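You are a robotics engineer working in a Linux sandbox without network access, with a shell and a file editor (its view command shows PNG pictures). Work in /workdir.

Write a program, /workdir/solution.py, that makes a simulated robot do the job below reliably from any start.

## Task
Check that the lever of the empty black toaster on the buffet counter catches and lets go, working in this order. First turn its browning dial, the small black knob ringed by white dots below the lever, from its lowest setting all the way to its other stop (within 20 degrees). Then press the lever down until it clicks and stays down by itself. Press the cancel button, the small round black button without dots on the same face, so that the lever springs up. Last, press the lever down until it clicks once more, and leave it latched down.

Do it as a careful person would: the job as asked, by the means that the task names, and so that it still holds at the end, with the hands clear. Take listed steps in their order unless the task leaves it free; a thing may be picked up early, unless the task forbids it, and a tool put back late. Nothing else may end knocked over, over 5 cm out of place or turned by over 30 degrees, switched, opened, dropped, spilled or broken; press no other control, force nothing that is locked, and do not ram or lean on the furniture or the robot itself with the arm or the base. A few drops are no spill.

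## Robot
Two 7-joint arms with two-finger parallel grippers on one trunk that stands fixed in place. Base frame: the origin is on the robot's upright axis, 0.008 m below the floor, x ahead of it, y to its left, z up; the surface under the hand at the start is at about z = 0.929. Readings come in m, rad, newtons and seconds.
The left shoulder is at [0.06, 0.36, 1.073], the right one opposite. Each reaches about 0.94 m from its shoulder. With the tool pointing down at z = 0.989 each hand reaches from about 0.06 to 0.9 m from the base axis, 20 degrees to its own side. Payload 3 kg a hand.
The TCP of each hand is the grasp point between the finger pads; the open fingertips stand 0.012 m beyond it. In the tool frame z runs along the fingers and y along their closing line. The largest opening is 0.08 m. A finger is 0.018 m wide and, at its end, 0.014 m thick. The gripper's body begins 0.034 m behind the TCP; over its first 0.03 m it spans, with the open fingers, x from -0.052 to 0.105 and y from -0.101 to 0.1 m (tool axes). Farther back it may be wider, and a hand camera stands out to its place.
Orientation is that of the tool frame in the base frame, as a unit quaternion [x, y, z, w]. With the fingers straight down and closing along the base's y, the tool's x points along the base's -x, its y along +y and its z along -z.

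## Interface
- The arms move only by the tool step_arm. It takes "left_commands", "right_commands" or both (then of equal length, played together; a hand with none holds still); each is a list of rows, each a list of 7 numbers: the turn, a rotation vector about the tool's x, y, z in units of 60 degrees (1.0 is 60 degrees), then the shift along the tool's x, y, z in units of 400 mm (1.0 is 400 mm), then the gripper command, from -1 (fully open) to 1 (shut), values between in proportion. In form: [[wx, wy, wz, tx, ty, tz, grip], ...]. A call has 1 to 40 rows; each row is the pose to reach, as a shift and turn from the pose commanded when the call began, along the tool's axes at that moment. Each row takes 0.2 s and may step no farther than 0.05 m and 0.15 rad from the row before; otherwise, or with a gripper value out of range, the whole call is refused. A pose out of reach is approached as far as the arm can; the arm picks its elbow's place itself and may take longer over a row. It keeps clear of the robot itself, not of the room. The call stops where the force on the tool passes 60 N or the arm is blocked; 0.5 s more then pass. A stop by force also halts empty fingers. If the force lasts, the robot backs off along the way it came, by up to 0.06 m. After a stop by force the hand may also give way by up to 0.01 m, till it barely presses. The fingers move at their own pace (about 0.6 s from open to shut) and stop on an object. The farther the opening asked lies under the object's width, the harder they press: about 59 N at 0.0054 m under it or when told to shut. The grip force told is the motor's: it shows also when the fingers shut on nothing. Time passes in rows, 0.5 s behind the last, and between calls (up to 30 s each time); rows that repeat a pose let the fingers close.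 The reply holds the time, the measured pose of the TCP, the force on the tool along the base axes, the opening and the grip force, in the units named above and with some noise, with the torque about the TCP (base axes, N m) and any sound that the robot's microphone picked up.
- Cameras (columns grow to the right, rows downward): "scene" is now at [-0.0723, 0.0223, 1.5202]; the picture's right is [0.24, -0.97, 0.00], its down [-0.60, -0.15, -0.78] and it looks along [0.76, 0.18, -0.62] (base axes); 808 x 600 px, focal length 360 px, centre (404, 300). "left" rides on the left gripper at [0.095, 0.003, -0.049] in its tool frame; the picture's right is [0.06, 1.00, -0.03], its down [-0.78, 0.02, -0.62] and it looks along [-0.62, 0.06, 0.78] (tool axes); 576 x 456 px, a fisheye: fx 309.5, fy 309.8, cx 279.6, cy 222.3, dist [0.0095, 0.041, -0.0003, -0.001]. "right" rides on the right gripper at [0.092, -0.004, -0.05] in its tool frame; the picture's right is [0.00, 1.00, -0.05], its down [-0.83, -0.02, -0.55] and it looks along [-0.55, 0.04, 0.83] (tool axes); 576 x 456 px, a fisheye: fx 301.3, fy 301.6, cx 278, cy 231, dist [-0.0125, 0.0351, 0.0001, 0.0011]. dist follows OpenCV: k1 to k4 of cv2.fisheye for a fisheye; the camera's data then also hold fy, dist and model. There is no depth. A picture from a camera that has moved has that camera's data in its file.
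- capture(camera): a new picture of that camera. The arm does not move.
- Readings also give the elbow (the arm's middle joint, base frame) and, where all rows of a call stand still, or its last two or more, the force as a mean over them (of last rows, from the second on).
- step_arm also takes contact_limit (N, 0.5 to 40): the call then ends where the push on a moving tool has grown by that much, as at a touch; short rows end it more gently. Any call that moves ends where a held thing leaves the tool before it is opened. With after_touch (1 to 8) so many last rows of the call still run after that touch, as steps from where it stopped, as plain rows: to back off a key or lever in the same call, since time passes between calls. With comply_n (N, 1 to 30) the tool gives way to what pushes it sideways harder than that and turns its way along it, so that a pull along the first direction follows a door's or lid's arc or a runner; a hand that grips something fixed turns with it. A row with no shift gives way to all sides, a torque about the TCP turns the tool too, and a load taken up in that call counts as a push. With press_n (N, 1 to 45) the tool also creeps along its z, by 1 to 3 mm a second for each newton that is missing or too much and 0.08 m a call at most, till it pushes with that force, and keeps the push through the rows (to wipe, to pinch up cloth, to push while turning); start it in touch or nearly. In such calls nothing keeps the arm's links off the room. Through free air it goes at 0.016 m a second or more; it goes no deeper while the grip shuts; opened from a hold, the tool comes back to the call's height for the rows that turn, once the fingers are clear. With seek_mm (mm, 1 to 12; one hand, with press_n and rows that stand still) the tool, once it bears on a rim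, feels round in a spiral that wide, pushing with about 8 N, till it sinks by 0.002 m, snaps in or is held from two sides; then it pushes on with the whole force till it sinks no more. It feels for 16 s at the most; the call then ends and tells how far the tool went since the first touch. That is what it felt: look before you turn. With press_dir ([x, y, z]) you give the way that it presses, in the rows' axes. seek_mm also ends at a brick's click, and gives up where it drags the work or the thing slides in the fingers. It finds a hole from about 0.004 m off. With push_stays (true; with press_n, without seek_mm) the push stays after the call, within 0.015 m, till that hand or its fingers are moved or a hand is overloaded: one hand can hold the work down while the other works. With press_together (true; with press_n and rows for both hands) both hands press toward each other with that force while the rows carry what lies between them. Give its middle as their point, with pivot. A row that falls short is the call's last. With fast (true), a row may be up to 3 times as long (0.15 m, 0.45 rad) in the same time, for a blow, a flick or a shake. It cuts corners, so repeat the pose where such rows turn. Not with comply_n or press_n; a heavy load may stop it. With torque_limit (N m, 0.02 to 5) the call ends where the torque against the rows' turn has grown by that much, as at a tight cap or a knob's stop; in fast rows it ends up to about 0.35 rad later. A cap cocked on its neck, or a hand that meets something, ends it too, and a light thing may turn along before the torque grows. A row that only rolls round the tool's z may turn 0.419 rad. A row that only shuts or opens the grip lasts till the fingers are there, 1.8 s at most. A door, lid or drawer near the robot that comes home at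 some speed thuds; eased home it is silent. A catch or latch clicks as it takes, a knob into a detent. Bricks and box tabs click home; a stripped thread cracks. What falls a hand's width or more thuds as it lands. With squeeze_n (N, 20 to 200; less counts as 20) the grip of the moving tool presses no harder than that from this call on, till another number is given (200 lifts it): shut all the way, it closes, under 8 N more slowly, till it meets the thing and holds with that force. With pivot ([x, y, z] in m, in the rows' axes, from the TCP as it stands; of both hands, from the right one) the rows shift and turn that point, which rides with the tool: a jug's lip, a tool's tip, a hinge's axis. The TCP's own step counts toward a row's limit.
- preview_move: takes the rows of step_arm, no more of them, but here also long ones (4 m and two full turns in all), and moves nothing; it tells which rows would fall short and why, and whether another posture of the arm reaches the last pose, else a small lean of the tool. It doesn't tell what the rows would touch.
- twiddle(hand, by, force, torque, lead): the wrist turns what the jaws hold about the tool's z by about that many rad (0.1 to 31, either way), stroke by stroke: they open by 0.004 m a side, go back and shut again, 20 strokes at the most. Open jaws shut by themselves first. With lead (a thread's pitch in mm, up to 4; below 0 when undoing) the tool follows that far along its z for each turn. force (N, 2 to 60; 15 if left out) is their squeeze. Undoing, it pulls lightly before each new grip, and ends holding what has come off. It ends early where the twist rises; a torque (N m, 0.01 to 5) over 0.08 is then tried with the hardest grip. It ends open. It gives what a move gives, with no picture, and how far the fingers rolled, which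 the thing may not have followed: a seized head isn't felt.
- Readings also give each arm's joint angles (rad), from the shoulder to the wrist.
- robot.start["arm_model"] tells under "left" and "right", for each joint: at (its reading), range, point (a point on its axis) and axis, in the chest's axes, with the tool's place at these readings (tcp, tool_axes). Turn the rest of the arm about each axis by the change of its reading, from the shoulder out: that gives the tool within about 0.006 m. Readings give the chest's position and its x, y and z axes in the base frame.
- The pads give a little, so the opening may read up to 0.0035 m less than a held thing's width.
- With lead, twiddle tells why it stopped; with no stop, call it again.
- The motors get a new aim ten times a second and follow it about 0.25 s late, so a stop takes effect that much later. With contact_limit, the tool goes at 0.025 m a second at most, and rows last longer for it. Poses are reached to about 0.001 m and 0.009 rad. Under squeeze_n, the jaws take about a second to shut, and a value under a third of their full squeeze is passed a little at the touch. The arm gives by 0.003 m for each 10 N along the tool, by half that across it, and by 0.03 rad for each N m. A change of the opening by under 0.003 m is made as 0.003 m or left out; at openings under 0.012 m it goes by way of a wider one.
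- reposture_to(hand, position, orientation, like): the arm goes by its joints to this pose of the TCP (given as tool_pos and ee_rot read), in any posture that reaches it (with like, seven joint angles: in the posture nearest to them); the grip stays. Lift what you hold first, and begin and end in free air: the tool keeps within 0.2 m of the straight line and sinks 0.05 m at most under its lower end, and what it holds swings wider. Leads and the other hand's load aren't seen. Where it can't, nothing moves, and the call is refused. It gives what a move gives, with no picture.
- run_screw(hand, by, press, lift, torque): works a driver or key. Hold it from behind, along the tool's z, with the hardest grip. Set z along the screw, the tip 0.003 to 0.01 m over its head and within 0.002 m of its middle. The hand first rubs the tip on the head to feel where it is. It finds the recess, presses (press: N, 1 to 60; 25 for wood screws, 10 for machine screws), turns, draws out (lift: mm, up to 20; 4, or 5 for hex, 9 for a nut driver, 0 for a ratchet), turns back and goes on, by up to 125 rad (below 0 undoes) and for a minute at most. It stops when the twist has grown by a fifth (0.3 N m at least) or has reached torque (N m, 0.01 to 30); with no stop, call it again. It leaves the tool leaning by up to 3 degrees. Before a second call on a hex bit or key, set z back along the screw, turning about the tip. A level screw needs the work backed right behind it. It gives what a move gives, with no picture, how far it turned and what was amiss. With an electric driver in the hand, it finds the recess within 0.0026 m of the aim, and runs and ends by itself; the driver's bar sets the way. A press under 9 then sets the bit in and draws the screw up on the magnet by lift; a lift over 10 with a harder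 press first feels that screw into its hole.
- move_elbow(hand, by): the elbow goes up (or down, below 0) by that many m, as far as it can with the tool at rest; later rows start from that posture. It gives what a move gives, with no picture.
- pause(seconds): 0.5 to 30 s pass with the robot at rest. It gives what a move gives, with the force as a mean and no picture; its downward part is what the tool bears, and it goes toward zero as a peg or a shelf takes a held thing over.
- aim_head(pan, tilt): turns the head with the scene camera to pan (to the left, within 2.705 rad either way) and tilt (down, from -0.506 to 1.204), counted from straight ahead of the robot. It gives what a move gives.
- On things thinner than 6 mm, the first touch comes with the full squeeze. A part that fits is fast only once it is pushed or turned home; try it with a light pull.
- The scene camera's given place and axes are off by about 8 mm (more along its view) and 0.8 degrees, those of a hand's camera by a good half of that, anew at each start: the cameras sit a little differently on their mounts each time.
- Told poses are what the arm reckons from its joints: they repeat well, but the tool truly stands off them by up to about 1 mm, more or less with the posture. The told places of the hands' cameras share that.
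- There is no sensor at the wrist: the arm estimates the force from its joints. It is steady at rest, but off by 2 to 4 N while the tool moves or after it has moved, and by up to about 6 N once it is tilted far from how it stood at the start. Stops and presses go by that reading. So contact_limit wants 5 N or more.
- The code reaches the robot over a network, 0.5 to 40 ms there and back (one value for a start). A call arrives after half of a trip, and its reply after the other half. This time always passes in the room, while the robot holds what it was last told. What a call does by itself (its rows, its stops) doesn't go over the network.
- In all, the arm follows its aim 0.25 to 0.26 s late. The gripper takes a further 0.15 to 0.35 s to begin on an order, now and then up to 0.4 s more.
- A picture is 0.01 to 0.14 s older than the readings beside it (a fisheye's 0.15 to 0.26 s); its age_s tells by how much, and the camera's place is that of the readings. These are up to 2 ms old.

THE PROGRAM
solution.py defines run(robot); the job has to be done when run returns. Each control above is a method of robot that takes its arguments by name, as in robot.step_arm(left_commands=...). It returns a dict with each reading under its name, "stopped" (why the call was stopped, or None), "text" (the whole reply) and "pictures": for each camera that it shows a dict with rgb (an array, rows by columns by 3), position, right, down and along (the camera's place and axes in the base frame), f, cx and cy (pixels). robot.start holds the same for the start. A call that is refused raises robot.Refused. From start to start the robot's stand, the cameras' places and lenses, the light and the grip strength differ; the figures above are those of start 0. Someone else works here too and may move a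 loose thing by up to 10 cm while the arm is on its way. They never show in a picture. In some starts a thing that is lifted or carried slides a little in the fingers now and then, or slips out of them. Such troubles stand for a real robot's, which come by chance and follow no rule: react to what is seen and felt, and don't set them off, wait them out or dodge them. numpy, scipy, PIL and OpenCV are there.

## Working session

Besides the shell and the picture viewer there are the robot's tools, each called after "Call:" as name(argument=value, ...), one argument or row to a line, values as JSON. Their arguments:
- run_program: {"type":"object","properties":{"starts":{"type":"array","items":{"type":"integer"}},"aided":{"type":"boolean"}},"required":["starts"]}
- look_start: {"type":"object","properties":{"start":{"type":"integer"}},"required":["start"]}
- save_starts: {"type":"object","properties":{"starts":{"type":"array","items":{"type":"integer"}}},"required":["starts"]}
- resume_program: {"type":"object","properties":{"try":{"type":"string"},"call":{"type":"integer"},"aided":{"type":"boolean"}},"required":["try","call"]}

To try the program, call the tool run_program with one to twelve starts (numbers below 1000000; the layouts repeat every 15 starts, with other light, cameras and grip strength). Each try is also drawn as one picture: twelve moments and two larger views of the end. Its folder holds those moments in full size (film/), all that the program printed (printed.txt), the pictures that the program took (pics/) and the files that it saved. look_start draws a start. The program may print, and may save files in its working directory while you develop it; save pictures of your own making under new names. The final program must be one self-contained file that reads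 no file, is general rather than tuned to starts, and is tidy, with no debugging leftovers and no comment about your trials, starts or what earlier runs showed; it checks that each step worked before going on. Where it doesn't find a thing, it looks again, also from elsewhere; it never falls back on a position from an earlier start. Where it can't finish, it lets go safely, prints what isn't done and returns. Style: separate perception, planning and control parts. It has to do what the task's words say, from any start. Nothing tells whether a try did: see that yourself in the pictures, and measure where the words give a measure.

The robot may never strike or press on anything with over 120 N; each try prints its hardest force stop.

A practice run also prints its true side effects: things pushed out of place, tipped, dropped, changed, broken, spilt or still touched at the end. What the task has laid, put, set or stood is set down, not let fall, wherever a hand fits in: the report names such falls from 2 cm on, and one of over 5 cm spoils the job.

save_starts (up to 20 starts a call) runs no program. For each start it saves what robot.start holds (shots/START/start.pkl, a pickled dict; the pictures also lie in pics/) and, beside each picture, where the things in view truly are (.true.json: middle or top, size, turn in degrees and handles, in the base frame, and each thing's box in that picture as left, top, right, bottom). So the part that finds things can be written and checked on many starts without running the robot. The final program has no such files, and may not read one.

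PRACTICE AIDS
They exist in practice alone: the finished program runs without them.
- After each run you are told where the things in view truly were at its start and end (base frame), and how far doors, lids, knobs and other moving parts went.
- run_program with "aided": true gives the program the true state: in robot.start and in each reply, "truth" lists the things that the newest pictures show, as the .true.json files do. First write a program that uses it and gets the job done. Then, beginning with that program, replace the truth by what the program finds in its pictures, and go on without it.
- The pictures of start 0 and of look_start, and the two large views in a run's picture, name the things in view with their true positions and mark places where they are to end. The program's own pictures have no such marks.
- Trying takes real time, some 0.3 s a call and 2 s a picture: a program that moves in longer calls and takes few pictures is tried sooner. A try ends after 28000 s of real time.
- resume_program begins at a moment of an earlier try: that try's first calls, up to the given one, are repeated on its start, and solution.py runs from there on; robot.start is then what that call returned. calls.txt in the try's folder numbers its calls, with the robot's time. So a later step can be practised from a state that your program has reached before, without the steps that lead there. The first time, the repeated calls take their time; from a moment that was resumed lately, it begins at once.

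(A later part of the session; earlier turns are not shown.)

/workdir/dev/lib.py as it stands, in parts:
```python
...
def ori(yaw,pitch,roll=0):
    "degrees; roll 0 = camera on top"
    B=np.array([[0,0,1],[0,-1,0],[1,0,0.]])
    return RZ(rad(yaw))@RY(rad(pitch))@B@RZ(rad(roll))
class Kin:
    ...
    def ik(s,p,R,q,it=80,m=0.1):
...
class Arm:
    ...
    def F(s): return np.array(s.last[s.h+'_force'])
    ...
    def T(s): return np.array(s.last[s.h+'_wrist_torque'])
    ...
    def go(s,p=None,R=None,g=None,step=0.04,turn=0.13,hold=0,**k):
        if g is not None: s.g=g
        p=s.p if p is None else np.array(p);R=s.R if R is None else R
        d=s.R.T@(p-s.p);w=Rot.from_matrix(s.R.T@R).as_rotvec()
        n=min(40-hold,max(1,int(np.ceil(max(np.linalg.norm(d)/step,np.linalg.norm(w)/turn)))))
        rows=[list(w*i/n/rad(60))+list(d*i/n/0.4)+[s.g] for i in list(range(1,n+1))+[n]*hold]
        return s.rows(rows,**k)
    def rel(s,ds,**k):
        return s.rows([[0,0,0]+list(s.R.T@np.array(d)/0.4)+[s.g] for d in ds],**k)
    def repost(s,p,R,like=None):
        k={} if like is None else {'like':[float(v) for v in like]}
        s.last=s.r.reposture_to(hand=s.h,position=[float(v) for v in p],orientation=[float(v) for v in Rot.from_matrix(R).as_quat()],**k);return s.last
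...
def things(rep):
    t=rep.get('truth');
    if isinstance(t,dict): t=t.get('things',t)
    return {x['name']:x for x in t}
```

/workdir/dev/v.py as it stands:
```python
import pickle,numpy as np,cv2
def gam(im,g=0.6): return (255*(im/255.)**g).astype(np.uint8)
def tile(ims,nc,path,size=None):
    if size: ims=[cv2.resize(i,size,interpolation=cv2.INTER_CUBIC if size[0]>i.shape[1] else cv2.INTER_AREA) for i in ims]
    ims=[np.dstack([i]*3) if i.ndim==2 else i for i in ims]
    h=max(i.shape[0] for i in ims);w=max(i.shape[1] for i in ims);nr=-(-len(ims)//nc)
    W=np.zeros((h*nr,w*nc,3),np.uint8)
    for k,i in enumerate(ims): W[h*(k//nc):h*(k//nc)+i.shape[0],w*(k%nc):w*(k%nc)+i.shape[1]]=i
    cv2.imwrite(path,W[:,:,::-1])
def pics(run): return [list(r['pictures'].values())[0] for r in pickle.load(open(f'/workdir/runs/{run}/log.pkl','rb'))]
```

View /workdir/pics/a.png

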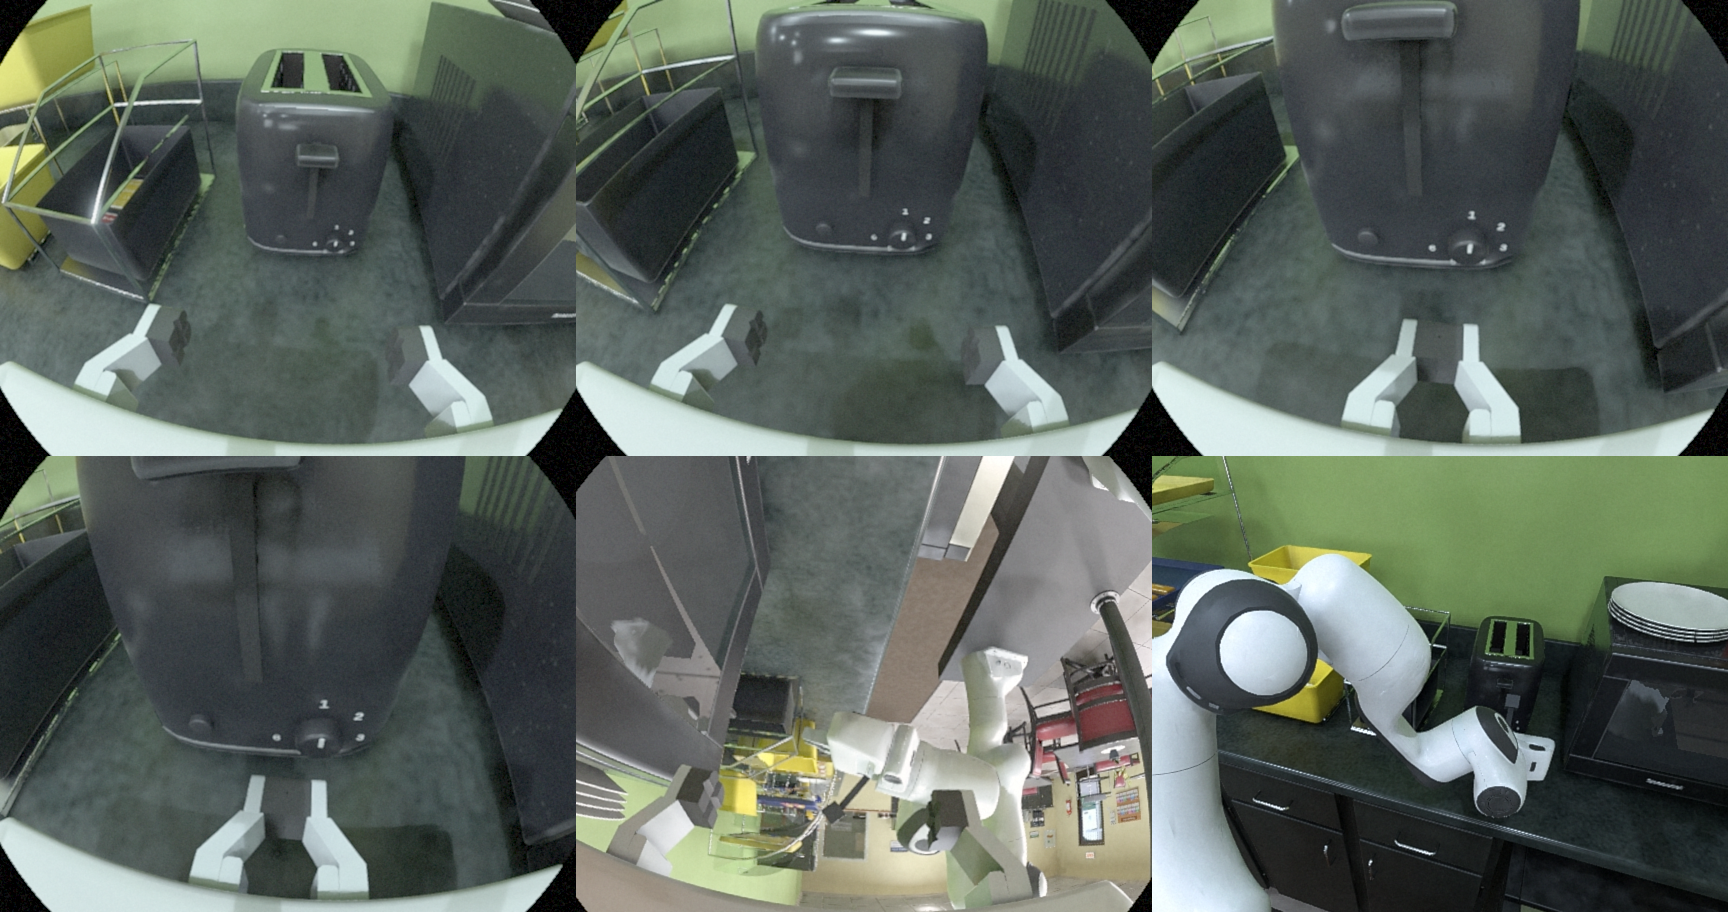

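View /workdir/runs/003_start7/film.png

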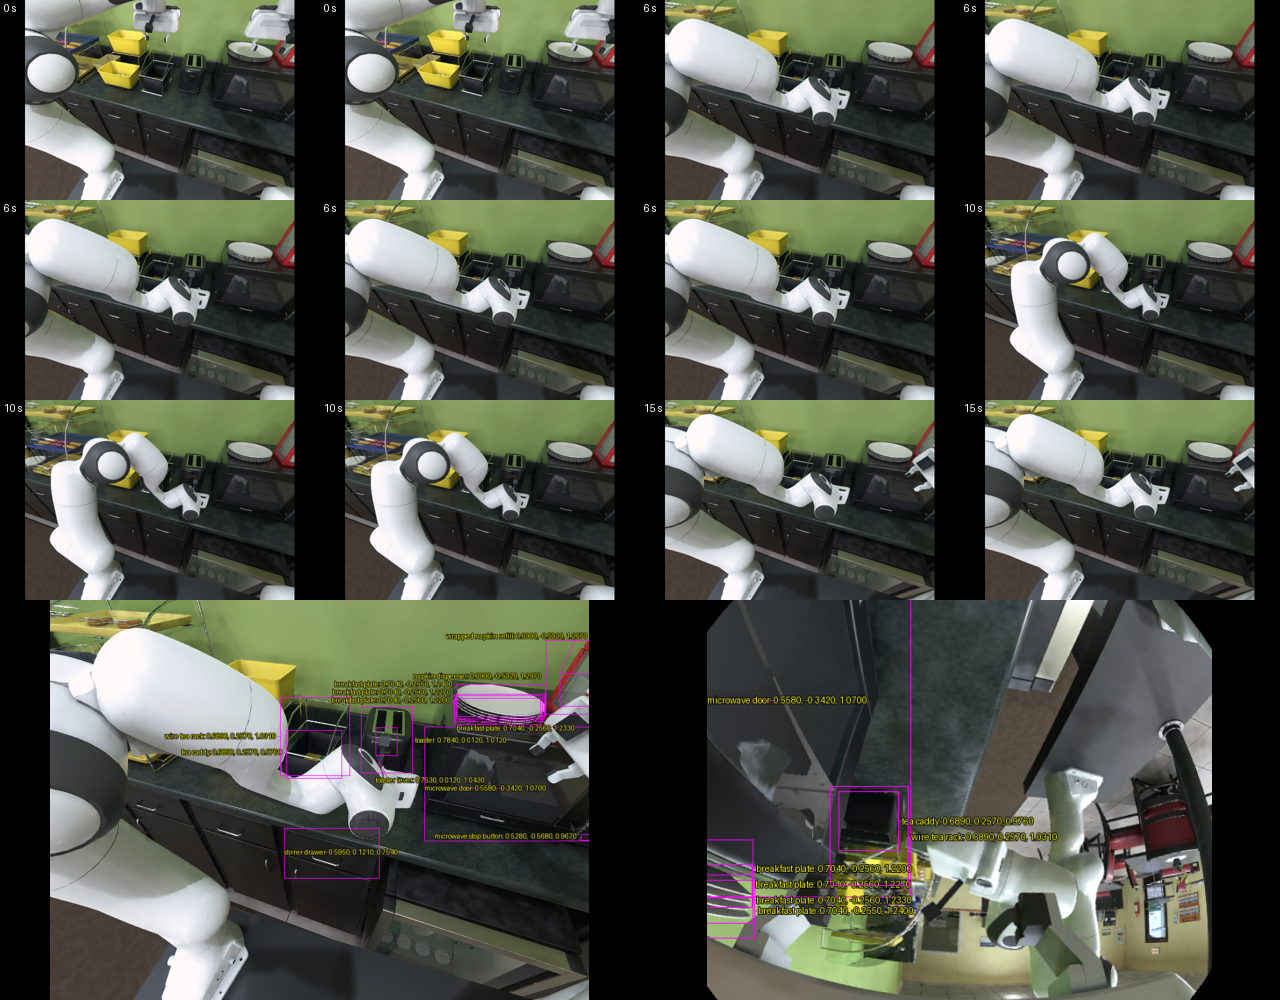

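```bash
cd /workdir; cat > dev/e2.py <<'E'
def run(robot):
    np.set_printoptions(precision=4,suppress=True,linewidth=150)
    A=Arm(robot,'left');B=Arm(robot,'right');K=Kin(robot.start,'left')
    log=[]
    def cap(c):
        r=A.cap(c);log.append(r)
    A.go(p=[.42,.2,1.3])
    B.go(p=[.35,-.35,1.35])
    R=ori(0,15);p=np.array([.47,0.02,1.1])
    q,e=K.ik(p,R,[0.24,0.46,0.51,2.06,-2.22,0.99,-0.69])
    A.repost(p,R,q)
    A.go(g=1,hold=4)
    for p,o in [([.6,.01,1.2],(0,20,0)),([.68,.01,1.17],(0,25,0)),([.55,.07,1.15],(-15,15,0)),([.55,-.01,1.15],(20,15,0)),
                ([.53,.0,1.04],(25,5,0)),([.53,.0,1.04],(-20,5,0)),([.55,.01,1.03],(0,0,0)),([.58,0,1.0],(0,5,0)),([.58,0,1.02],(0,5,35)),([.58,0,1.02],(0,5,-35)),([.56,0,1.045],(0,5,-80)),([.56,0,1.045],(0,5,0)),([.56,0,1.045],(0,5,80)),([.5,0,1.08],(0,15,0))]:
        A.go(p,ori(*o));cap('left')
        if A.last['stopped']: print(p,o,A.last['stopped'])
    # side views of the hand
    A.go([.45,0.0,1.15],ori(0,15,0))
    B.go([.39,-.14,1.25],ori(90,45,180));A.last=B.last;cap('right')
    A.go([.45,0.0,1.15],ori(0,15,-90));cap('right')
    A.go([.45,0.0,1.15],ori(0,15,0));
    B.go([.35,-.35,1.35],ori(0,90,180))
    pickle.dump(log,open('log.pkl','wb'))
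    for o in [(0,40,0),(0,25,0),(0,20,0),(0,15,0),(0,10,0),(0,5,0),(0,15,15),(0,15,30),(0,15,60),(0,15,90),(0,40,90),(0,40,45),(0,40,20),(0,40,-20),(0,15,-15),(0,15,-30),(0,15,-60),(0,15,-90),(0,30,-90),(0,30,-130)]:
        R=ori(*o)
        A.go([.57,0.0,1.07],R)
        pts=np.array([[x,y,z] for x in(-.052,.04) for y in(-.1,.1) for z in(-.034,-.064)]+[[.11,0,-.034],[0,0,.02]])
        z=0.917-(pts@R.T)[:,2].min()+0.015
        A.go([.57,0,z],R)
        A.go([.57,0,0.917],R,contact_limit=6,step=.003)
        print(o,'h=%.4f'%(A.p[2]-.917),A.F,A.T,'arm',np.array([-A.T[1],A.T[0]])/A.F[2])
        A.go([.57,0,1.07],R)
E
cat dev/lib.py dev/e2.py > solution.py
```

```text
(no output)
```

Call:
run_program(
  starts=[7],
  aided=true,
)

```text
start 7: the program ran to its end; ended at 177 s after 119 calls; force stops 0; side effects: toaster lever was not taken as far as it goes; picture: runs/004_start7/film.png
truly, at the start (base frame, m): toaster browning dial middle [0.644, -0.022, 0.955], turned to 0.0 degrees (shut 0.0, open 250.0); toaster lever middle [0.753, 0.012, 1.043], slid to -0.0 (shut 0.0, open 0.076); breakfast plate middle [0.704, -0.255, 1.24], turned -92.0 degrees; breakfast plate middle [0.704, -0.256, 1.233], turned -99.0 degrees; breakfast plate middle [0.704, -0.256, 1.227], turned -97.0 degrees; breakfast plate middle [0.704, -0.256, 1.22], turned -94.0 degrees; microwave door middle [0.558, -0.342, 1.07], turned to 0.0 degrees (shut 0.0, open 100.0); dispenser napkin middle [0.69, -0.505, 1.307], its own corners [[0.641, -0.427, 1.307], [0.629, -0.566, 1.307], [0.735, -0.58, 1.308], [0.748, -0.442, 1.309]], 100% lying open; napkin dispenser middle [0.69, -0.502, 1.297], turned -94.0 degrees; dispenser napkin middle [0.694, -0.505,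 1.306], its own corners [[0.645, -0.427, 1.306], [0.632, -0.566, 1.306], [0.739, -0.581, 1.308], [0.752, -0.442, 1.306]], 100% lying open; wrapped napkin refill middle [0.69, -0.502, 1.267], turned -94.0 degrees; tea caddy middle [0.689, 0.257, 0.976], turned -96.0 degrees; wire tea rack middle [0.689, 0.257, 1.031], turned -96.0 degrees; tea sachet middle [0.646, 0.228, 0.932], turned -97.0 degrees; tea sachet middle [0.652, 0.294, 0.932], turned -96.0 degrees; tea sachet middle [0.726, 0.219, 0.932], turned -97.0 degrees
truly, at the end (base frame, m): toaster browning dial middle [0.644, -0.022, 0.955], turned to 0.0 degrees (shut 0.0, open 250.0); toaster lever middle [0.753, 0.012, 1.043], slid to -0.0 (shut 0.0, open 0.076); toaster cancel button middle [0.646, 0.038, 0.955], slid to -0.0 (shut 0.0, open 0.002); toaster middle [0.784, 0.012, 1.012], turned -88.0 degrees; tea sachet middle [0.726, 0.219, 0.932], turned -97.0 degrees; tea caddy middle [0.689, 0.257, 0.976], turned -96.0 degrees; wire tea rack middle [0.689, 0.257, 1.031], turned -96.0 degrees; breakfast plate middle [0.704, -0.256, 1.22], turned -94.0 degrees; breakfast plate middle [0.704, -0.256, 1.227], turned -97.0 degrees; breakfast plate middle [0.704, -0.256, 1.233], turned -99.0 degrees; breakfast plate middle [0.704, -0.255, 1.24], turned -92.0 degrees; tea sachet middle [0.652, 0.294, 0.932], turned -96.0 degrees; stirrer drawer middle [0.595, 0.121, 0.754], slid to 0.0 (shut 0.0, open 0.38); microwave door middle [0.558, -0.342, 1.07], turned to 0.0 degrees (shut 0.0, open 100.0); tea sachet middle [0.734, 0.286, 0.932], turned -95.0 degrees; dispenser napkin middle [0.69, -0.505, 1.307], its own corners [[0.641, -0.427, 1.307], [0.629, -0.566, 1.307], [0.735, -0.58, 1.308], [0.748, -0.442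, 1.309]], 100% lying open
truly, parts that move: toaster browning dial turns from 0 (shut) to 250 (open) degrees: 0 at the start, 0 to 0 on the way, 0 at the end; toaster lever slides from 0 (shut) to 76 (open) mm: -0 at the start, -0 to -0 on the way, -0 at the end; microwave door turns from 0 (shut) to 100 (open) degrees: 0 at the start, 0 to 0 on the way, 0 at the end; microwave time dial turns from 0 (shut) to 330 (open) degrees: 0 at the start, 0 to 0 on the way, 0 at the end; stirrer drawer slides from 0 (shut) to 380 (open) mm: 0 at the start, 0 to 0 on the way, 0 at the end; toaster cancel button slides from 0 (shut) to 2 (open) mm: -0 at the start, -0 to -0 on the way, -0 at the end
(0, 40, 0) h=0.0147 [-3.1 -0.4  1.5] [0.03 0.09 0.1 ] arm [-0.06  0.02]
(0, 25, 0) h=0.0276 [-3.9  1.3  2.3] [0.11 0.1  0.04] arm [-0.0435  0.0478]
(0, 20, 0) h=0.0333 [-2.7 -0.1  1.3] [-0.07  0.16  0.16] arm [-0.1231 -0.0538]
(0, 15, 0) h=0.0386 [-3.5  0.   1.4] [-0.03  0.22  0.25] arm [-0.1571 -0.0214]
(0, 10, 0) h=0.0436 [-2.4 -1.   1.2] [0.05 0.19 0.3 ] arm [-0.1583  0.0417]
(0, 5, 0) h=0.0476 [-2.8 -0.2  1.3] [0.01 0.14 0.21] arm [-0.1077  0.0077]
(0, 15, 15) h=0.0406 [-3.5  1.7  1.2] [-0.1   0.12  0.06] arm [-0.1    -0.0833]
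(0, 15, 30) h=0.0491 [-3.7 -0.5  3.9] [-0.01  0.41  0.28] arm [-0.1051 -0.0026]
(0, 15, 60) h=0.0791 [-3.4  0.1  2.1] [0.06 0.26 0.19] arm [-0.1238  0.0286]
(0, 15, 90) h=0.0854 [-3.5  0.1  0.7] [-0.03  0.1   0.17] arm [-0.1429 -0.0429]
(0, 40, 90) h=0.0492 [-2.7  0.5  2.6] [0.08 0.23 0.15] arm [-0.0885  0.0308]
(0, 40, 45) h=0.0348 [-2.4  1.4  2.3] [-0.02  0.22 -0.03] arm [-0.0957 -0.0087]
(0, 40, 20) h=0.0177 [-2.7 -0.6  2.5] [0.08 0.07 0.16] arm [-0.028  0.032]
(0, 40, -20) h=0.0178 [-2.   0.1  2. ] [0.07 0.11 0.04] arm [-0.055  0.035]
(0, 15, -15) h=0.0407 [-3.2 -0.9  1.1] [0.   0.19 0.33] arm [-0.1727  0.    ]
(0, 15, -30) h=0.0492 [-4.   0.7  1.9] [0.14 0.14 0.2 ] arm [-0.0737  0.0737]
(0, 15, -60) h=0.0781 [-1.8 -0.1  1.3] [0.05 0.03 0.21] arm [-0.0231  0.0385]
(0, 15, -90) h=0.0859 [-1.7  0.5  0.9] [0.08 0.16 0.11] arm [-0.1778  0.0889]
(0, 30, -90) h=0.0655 [-2.8  0.9  1. ] [-0.03  0.    0.04] arm [-0.   -0.03]
(0, 30, -130) h=0.0520 [-2.4 -0.2  1.2] [0.07 0.13 0.15] arm [-0.1083  0.0583]
```

```bash
cd /workdir/dev; python3 -c "
from v import *
P=pics('004_start7')
print(len(P))
tile([gam(P[i]['rgb']) for i in (0,1,7,10)]+[P[14]['rgb'],P[15]['rgb']],3,'../pics/a.png')"
```

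```text
16
```

View /workdir/pics/a.png

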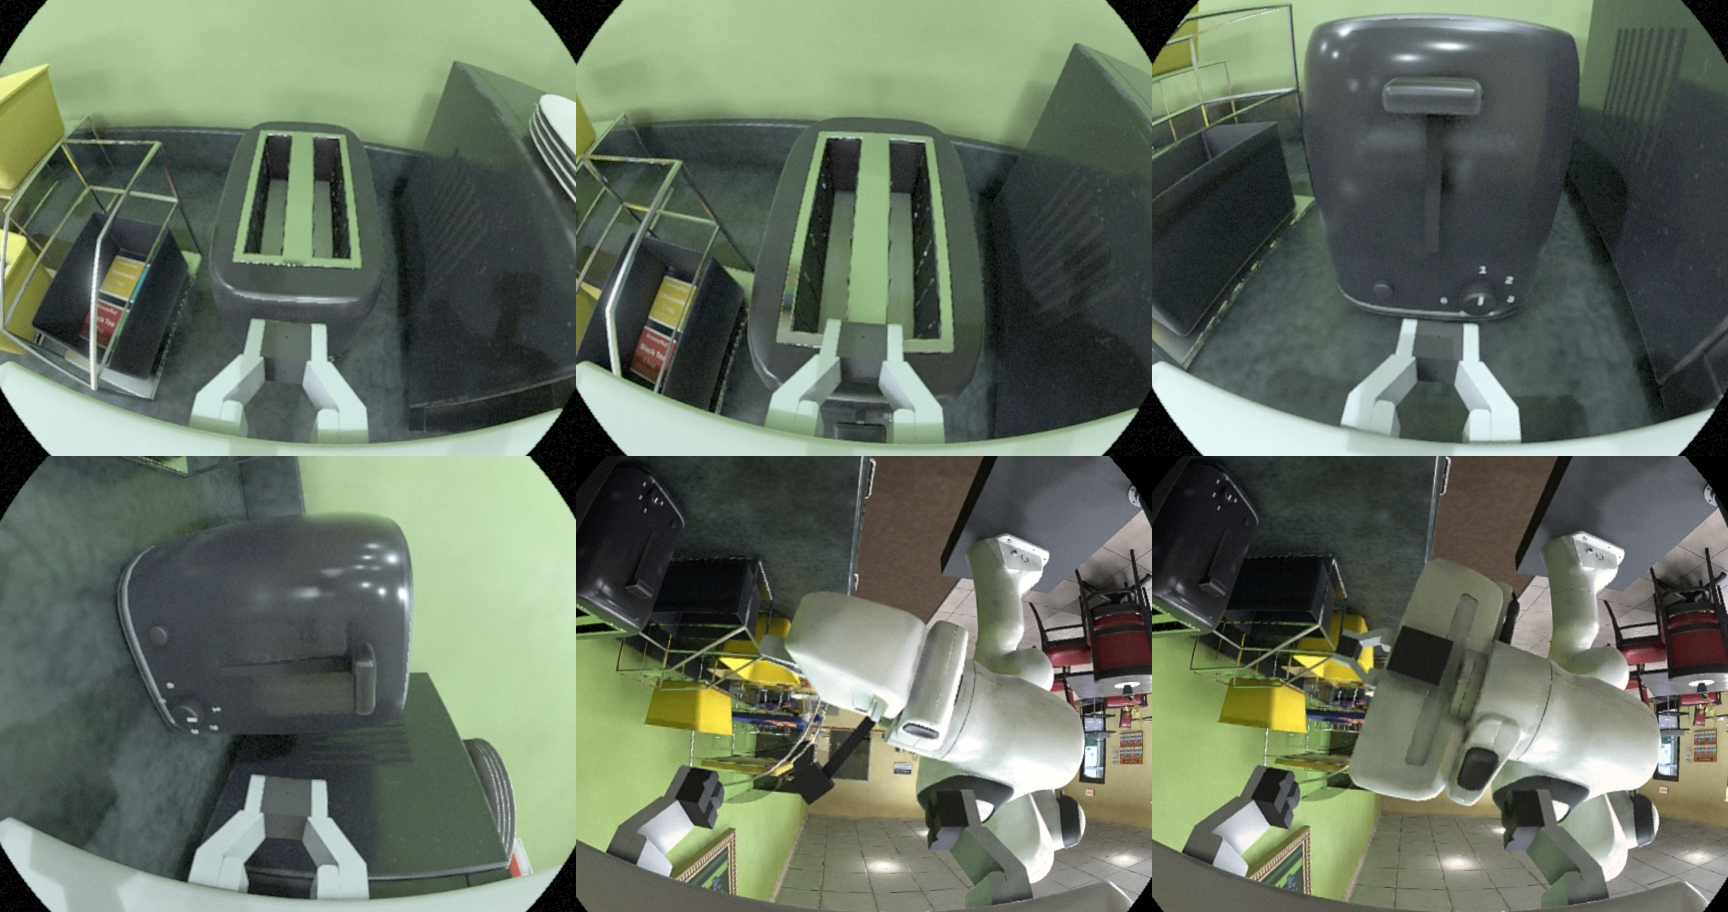

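```bash
cd /workdir/dev; cat > cam.py <<'E'
import numpy as np,cv2
from scipy.spatial.transform import Rotation as Rot
class Cam:
    def __init__(s,p,corr=None):
        s.rgb=p['rgb'];s.o=np.array(p['position'],float);s.R=np.array([p['right'],p['down'],p['along']]).T
        u,_,vt=np.linalg.svd(s.R);s.R=u@vt
        s.f=np.array([p['f'],p.get('fy',p['f'])]);s.c=np.array([p['cx'],p['cy']]);s.k=p.get('dist')
        if corr is not None:
            s.o=s.o+s.R@corr[:3];s.R=s.R@Rot.from_rotvec(corr[3:6]).as_matrix()
            if len(corr)>6: s.f=s.f*(1+corr[6])
    def proj(s,X):
        c=(np.asarray(X)-s.o)@s.R
        if s.k is None: return c[...,:2]/np.maximum(c[...,2:],1e-3)*s.f+s.c
        r=np.hypot(c[...,0],c[...,1])+1e-12;t=np.arctan2(r,c[...,2]);t2=t*t;k=s.k
        d=t*(1+t2*(k[0]+t2*(k[1]+t2*(k[2]+t2*k[3]))))
        return c[...,:2]*(d/r)[...,None]*s.f+s.c
    def ray(s,uv):
        m=(np.asarray(uv,float)-s.c)/s.f
        if s.k is None: v=np.concatenate([m,np.ones(m.shape[:-1]+(1,))],-1)
        else:
            d=np.linalg.norm(m,axis=-1)+1e-12;t=d.copy();k=s.k
            for _ in range(20):
                t2=t*t;t=d/(1+t2*(k[0]+t2*(k[1]+t2*(k[2]+t2*k[3]))))
            v=np.concatenate([m*(np.sin(t)/d)[...,None],np.cos(t)[...,None]],-1)
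        v=v@s.R.T;return v/np.linalg.norm(v,axis=-1,keepdims=True)
    def warp(s,X,im=None):
        uv=s.proj(X).astype(np.float32)
        return cv2.remap(s.rgb if im is None else im,uv[...,0],uv[...,1],cv2.INTER_CUBIC)
def grid(o,u,v,ur,vr,res):
    U,V=np.meshgrid(np.arange(ur[0],ur[1]-1e-9,res),np.arange(vr[0],vr[1]-1e-9,res))
    return o+U[...,None]*np.array(u)+V[...,None]*np.array(v)
E
cat > m1.py <<'E'
from v import *;from cam import *
from scipy.optimize import least_squares
np.set_printoptions(precision=2,suppress=True)
P=pics('004_start7')[2:14]+[pics('003_start7')[i] for i in (0,2,3,4)]
y=np.radians(1.9);a=np.array([np.cos(y),np.sin(y),0]);r=np.array([a[1],-a[0],0]);up=np.array([0,0,1.]);O=np.array([.650,-.0215,.955])
ang=np.radians([0,50,100,250]);M=[O+.019*(np.sin(t)*r+np.cos(t)*up) for t in ang]+[O-.012*a+.005*up]
obs=[]
for i,p in enumerate(P):
    c=Cam(p);g=cv2.cvtColor(p['rgb'],cv2.COLOR_RGB2GRAY).astype(np.float32)
    th=cv2.morphologyEx(cv2.GaussianBlur(g,(0,0),.8),cv2.MORPH_TOPHAT,np.ones((11,11)))
    n,L,S,C=cv2.connectedComponentsWithStats((th>35).astype(np.uint8))
    C=np.array([np.array(np.nonzero(L==k)[::-1])@th[L==k]/th[L==k].sum() for k in range(1,n) if S[k,4]<90])
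    uv=c.proj(M);best=None
    for cc in C[np.linalg.norm(C-uv[0],axis=1)<25]:
        D=np.linalg.norm(C[None]-(uv+cc-uv[0])[:,None],axis=2);sc=np.minimum(D.min(1),5).sum()
        if best is None or sc<best[0]: best=(sc,D)
    if best is None: continue
    D=best[1];print(i,D.min(1))
    if (D.min(1)<3.5).sum()>=4: obs+=[(i,j,C[D[j].argmin()]) for j in range(5) if D[j].min()<3.5]
def res(x):
    cs=[Cam(p,x[:7]) for p in P];X=x[7:].reshape(-1,3)
    return np.r_[np.concatenate([cs[i].proj(X[j])-u for i,j,u in obs])/.3,x[:3]/.004,x[3:6]/.008,x[6]/.005]
s=least_squares(res,np.r_[np.zeros(7),np.ravel(M)],loss='soft_l1',x_scale=.001)
print(s.x[:7]*1000,np.median(np.abs(s.fun[:-7]))*.3,np.sqrt(np.diag(np.linalg.inv(s.jac.T@s.jac)))[:10]*1000)
X=s.x[7:].reshape(-1,3);print((X-O)@np.array([r,up,a]).T*1000)
np.save('corr7.npy',s.x[:7])
ims=[]
for i in (5,3,2,8):
    c=Cam(P[i],s.x[:7])
    for d in (0,.012):
        im=gam(c.warp(grid(O-d*a,r,-up,(-.08,.04),(-.03,.035),.00015)),.5).copy()
        for u in np.arange(-.08,.04,.01):
            for v in np.arange(-.03,.035,.01): cv2.circle(im,(round((u+.08)/.00015),round((v+.03)/.00015)),1,(255,0,0),-1)
        ims.append(im)
tile(ims[:6],2,'../pics/a.png')
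E
python3 m1.py
```

```text
0 [0.   1.85 2.09 4.11 0.97]
1 [ 0.    2.4   3.3  17.18  1.16]
2 [0.   3.19 5.03 5.26 1.08]
3 [0.   2.84 4.5  5.91 1.26]
4 [0.   3.47 5.29 6.44 1.18]
5 [0.   4.1  6.25 7.43 1.97]
6 [0.   4.21 6.79 5.85 1.86]
7 [ 0.    3.01 13.3   7.53  1.32]
8 [0.   2.99 4.95 7.63 0.99]
9 [0.   3.2  4.76 5.44 1.59]
10 [0.   4.15 7.1  6.07 1.77]
11 [0.   2.67 4.03 4.34 1.27]
12 [0.   2.11 3.25 4.09 0.8 ]
13 [0.   3.42 5.16 6.25 1.62]
14 [ 0.    4.38  6.45  7.13 19.3 ]
15 [0.   5.12 7.06 8.96 1.89]Traceback (most recent call last):
  File "/workdir/dev/m1.py", line 24, in <module>
    print(s.x[:7]*1000,np.median(np.abs(s.fun[:-7]))*.3,np.sqrt(np.diag(np.linalg.inv(s.jac.T@s.jac)))[:10]*1000)
                                                                        ~~~~~~~~~~~~~^^^^^^^^^^^^^^^
    ainv = _umath_linalg.inv(a, signature=signature)
    raise LinAlgError("Singular matrix")
numpy.linalg.LinAlgError: Singular matrix
```

View /workdir/pics/a.png

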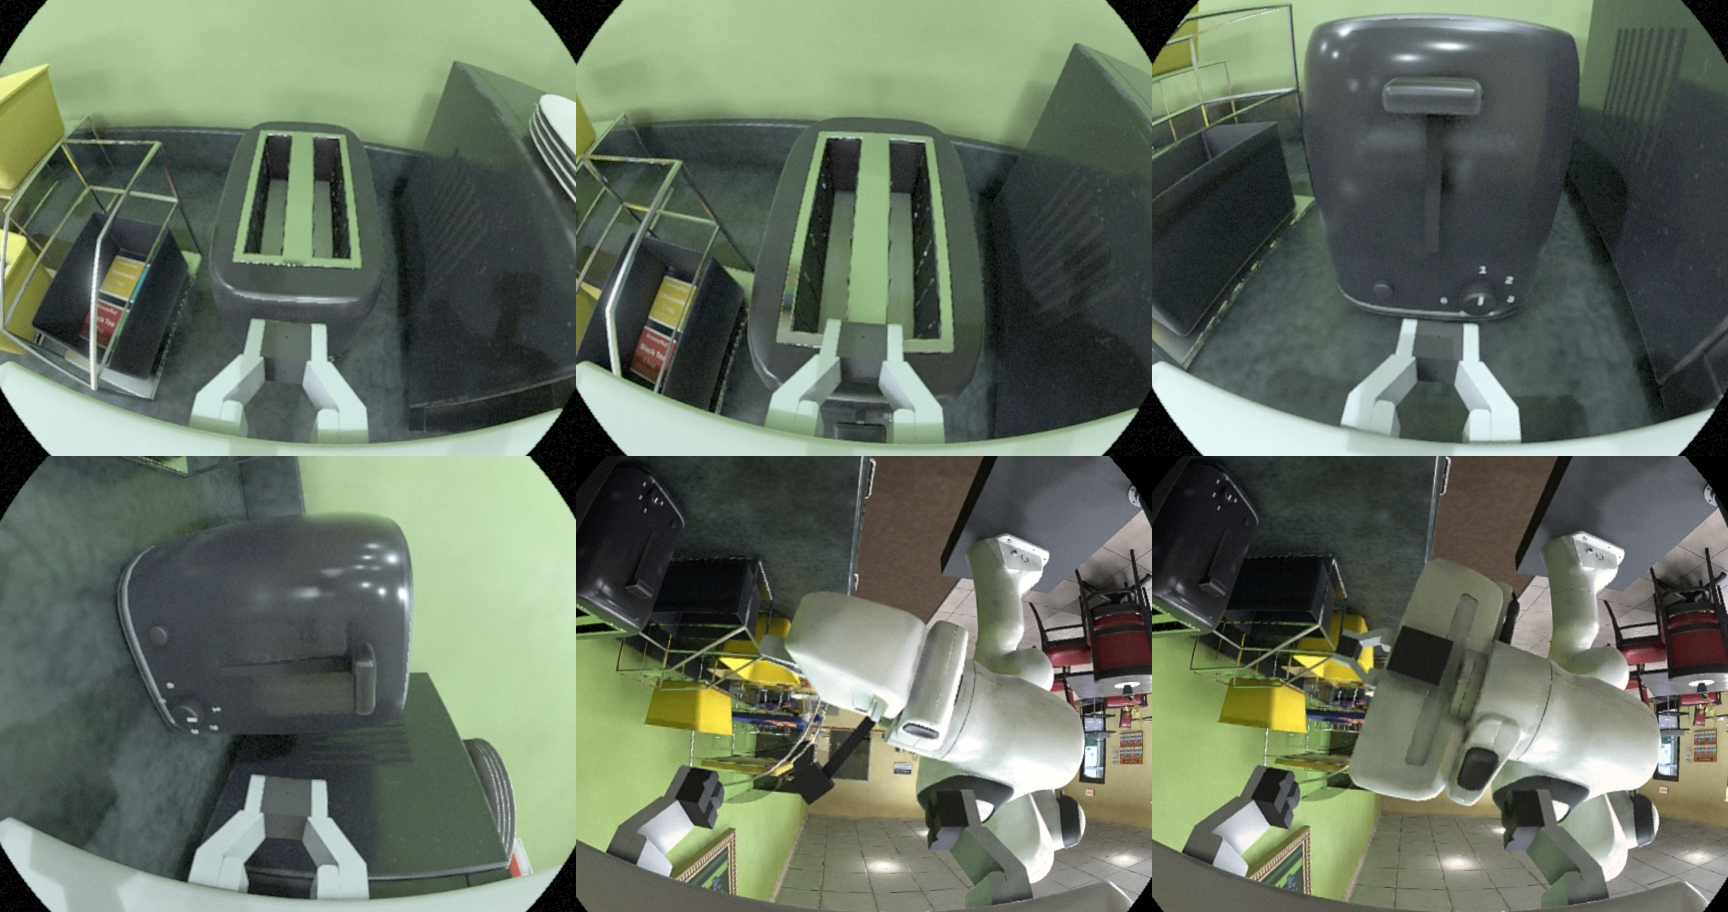

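```bash
cd /workdir/dev; sed -i 's/O+.019\*/O+.0165*/; s/;print(i,D.min(1))//' m1.py; python3 m1.py
```

```text
Traceback (most recent call last):
  File "/workdir/dev/m1.py", line 23, in <module>
    s=least_squares(res,np.r_[np.zeros(7),np.ravel(M)],loss='soft_l1',x_scale=.001)
  File "/workdir/dev/m1.py", line 22, in res
    return np.r_[np.concatenate([cs[i].proj(X[j])-u for i,j,u in obs])/.3,x[:3]/.004,x[3:6]/.008,x[6]/.005]
                 ~~~~~~~~~~~~~~^^^^^^^^^^^^^^^^^^^^^^^^^^^^^^^^^^^^^^^
ValueError: need at least one array to concatenate
```

```bash
cd /workdir/dev; sed -i 's/O+.0165\*/O+.0215*/' m1.py; python3 m1.py
```

```text
[-0.61  2.06 -3.76 -0.15  8.64 -9.65 -4.52] 0.22786691639143442 [0.35 0.28 1.09 0.95 1.43 1.3  4.64 0.43 0.17 0.31]
[[  0.75  22.78  -0.52]
 [ 17.9   15.36  -0.82]
 [ 23.06  -3.11  -0.77]
 [-20.39  -7.4   -0.49]
 [  0.62   8.54 -11.32]]
```

View /workdir/pics/a.png

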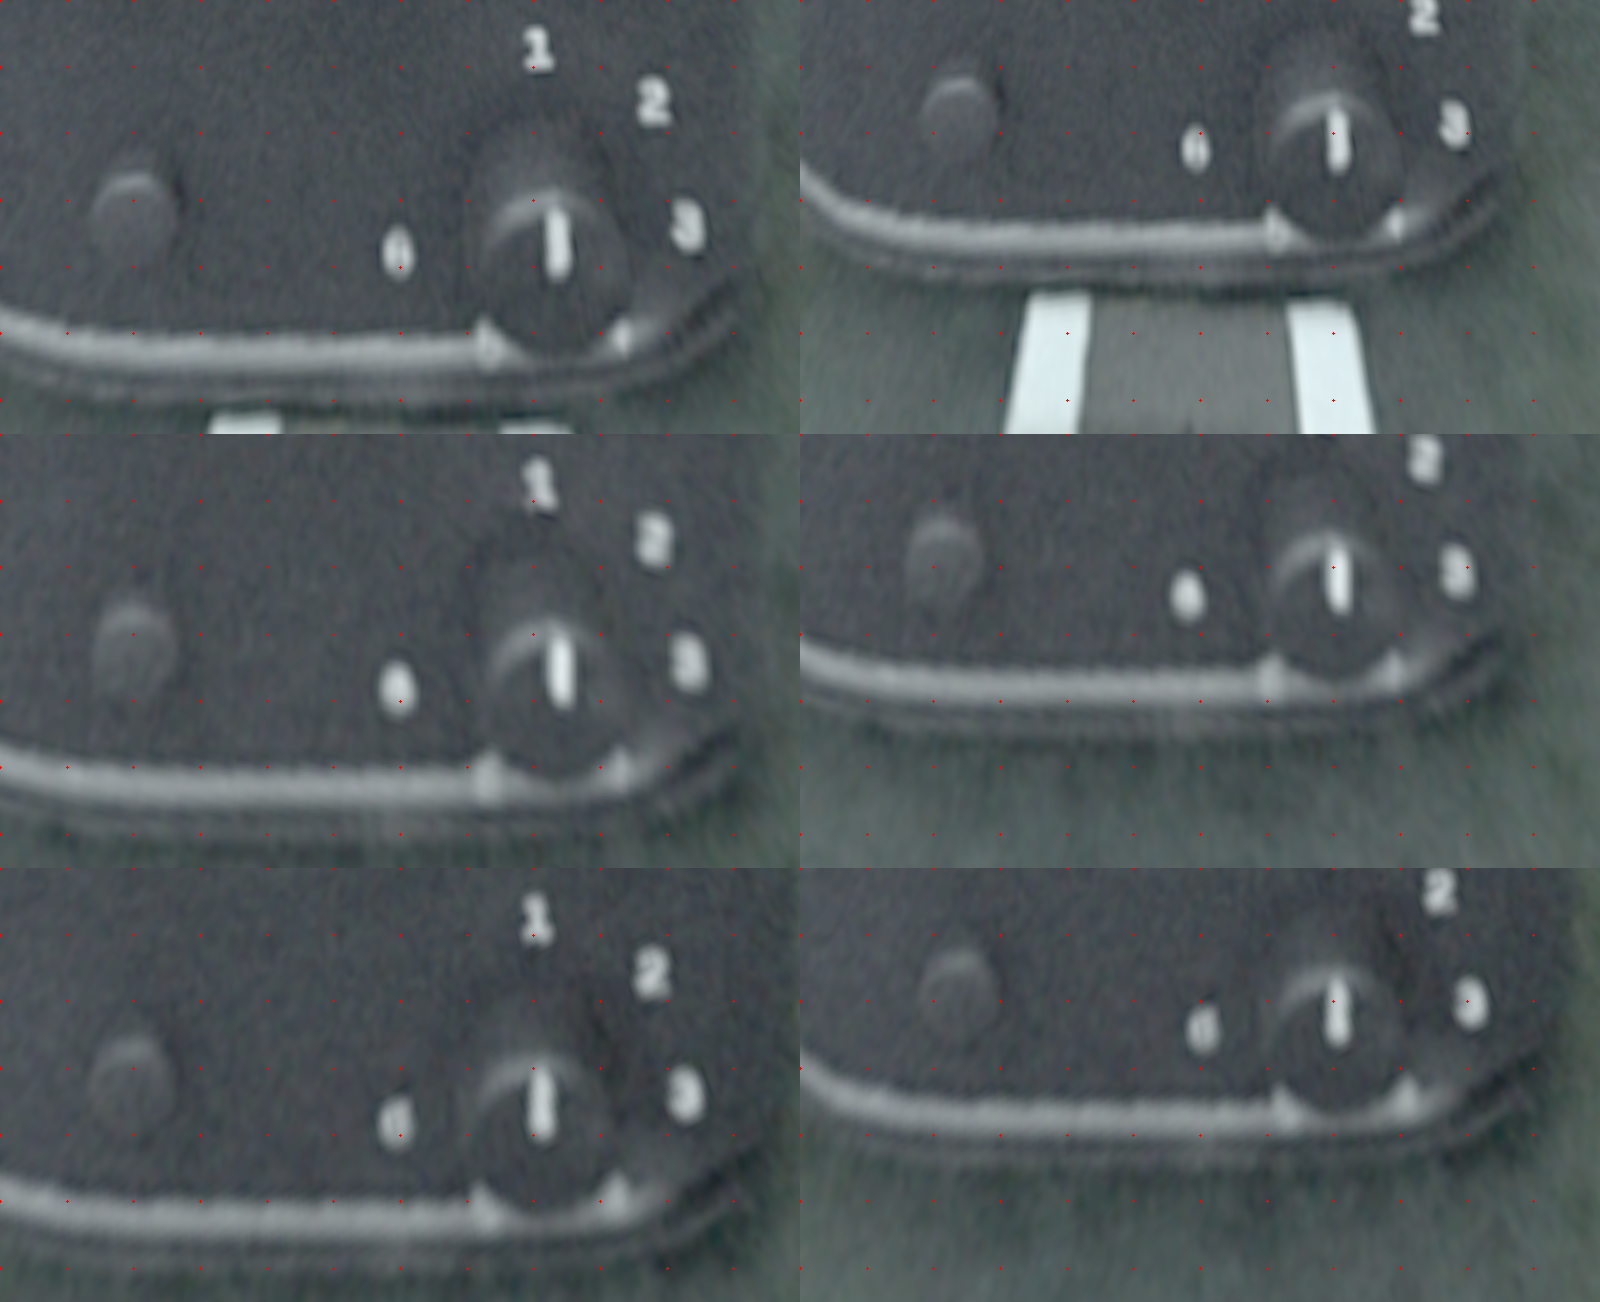

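```bash
cd /workdir; cat > dev/e3.py <<'E'
def run(robot):
    np.set_printoptions(precision=1,suppress=True,linewidth=150)
    A=Arm(robot,'left');B=Arm(robot,'right');K=Kin(robot.start,'left')
    log=[]
    def cap(c):
        r=A.cap(c);log.append(r)
    A.go(p=[.42,.2,1.3])
    B.go(p=[.35,-.35,1.35])
    R=ori(0,15);p=np.array([.47,0.02,1.1])
    q,e=K.ik(p,R,[0.24,0.46,0.51,2.06,-2.22,0.99,-0.69])
    A.repost(p,R,q)
    A.go(g=1,hold=4);cap('left')
    y=np.radians(1.9);a=np.array([np.cos(y),np.sin(y),0]);r=np.array([a[1],-a[0],0]);up=np.array([0,0,1.]);O=np.array([.650,-.022,.9555])
    M=np.array([r,up,a]).T
    R=ori(1.9,10);tip=R@[-.009,0,.012]
    def W(x,y,z): return O+M@np.array([x,y,z])/1000-tip
    def st(tag):
        T=things(A.last)
        print(tag,(A.p+tip-O)@M*1000,'F',A.F@M,A.last['stopped'],[T.get('toaster '+n,{}).get('now') for n in('browning dial','lever','cancel button')],T['toaster browning dial']['pivot'],{k:v for k,v in A.last.items() if 'sound' in k or 'hear' in k})
    for d in (0.3,0.8,1.5,2.5):
        A.go(W(-8,16,-30),R);A.go(W(-8,16,-6),R,step=.005,hold=2);st('above')
        A.go(W(-8,6,-6),R,contact_limit=5,step=.001);st('touch')
        A.rel([-up*d/1000]*3);st('press%g'%d)
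        A.rel([r*.002*k for k in range(1,5)]);st(' half')
        A.rel([r*.002*k for k in range(1,5)]);st(' full')
        A.rel([up*.006]);A.rel([-a*.03]);cap('left')
    A.go(W(-30,60,-60),R);A.go(W(-30,145,-60),R);A.go(W(-30,145,-12),R,hold=2);st('over lever')
    A.go(W(-30,115,-12),R,contact_limit=5,step=.002);st('lever touch')
    print(A.last['text'][:200])
    for k in range(30):
        h=((A.p+tip-O)@M*1000)[1]
        A.rel([-up*(.012 if h>72 else .002)]*3);st('lv')
        if A.F[2]>28: break
    A.rel([up*.02]);st('up');A.rel([-a*.045]);cap('left')
    R=ori(1.9,22);tip=R@[.009,0,.012]
    A.go(W(-60,10,-50),R);A.go(W(-60,2,-10),R,step=.01,hold=2);st('pre')
    for k in range(14):
        A.rel([a*.001]*3);st('cn')
        if A.F@a<-18: break
    A.rel([-a*.045]);cap('left');st('end')
    pickle.dump(log,open('log.pkl','wb'))
E
cat dev/lib.py dev/e3.py > solution.py
```

```text
(no output)
```

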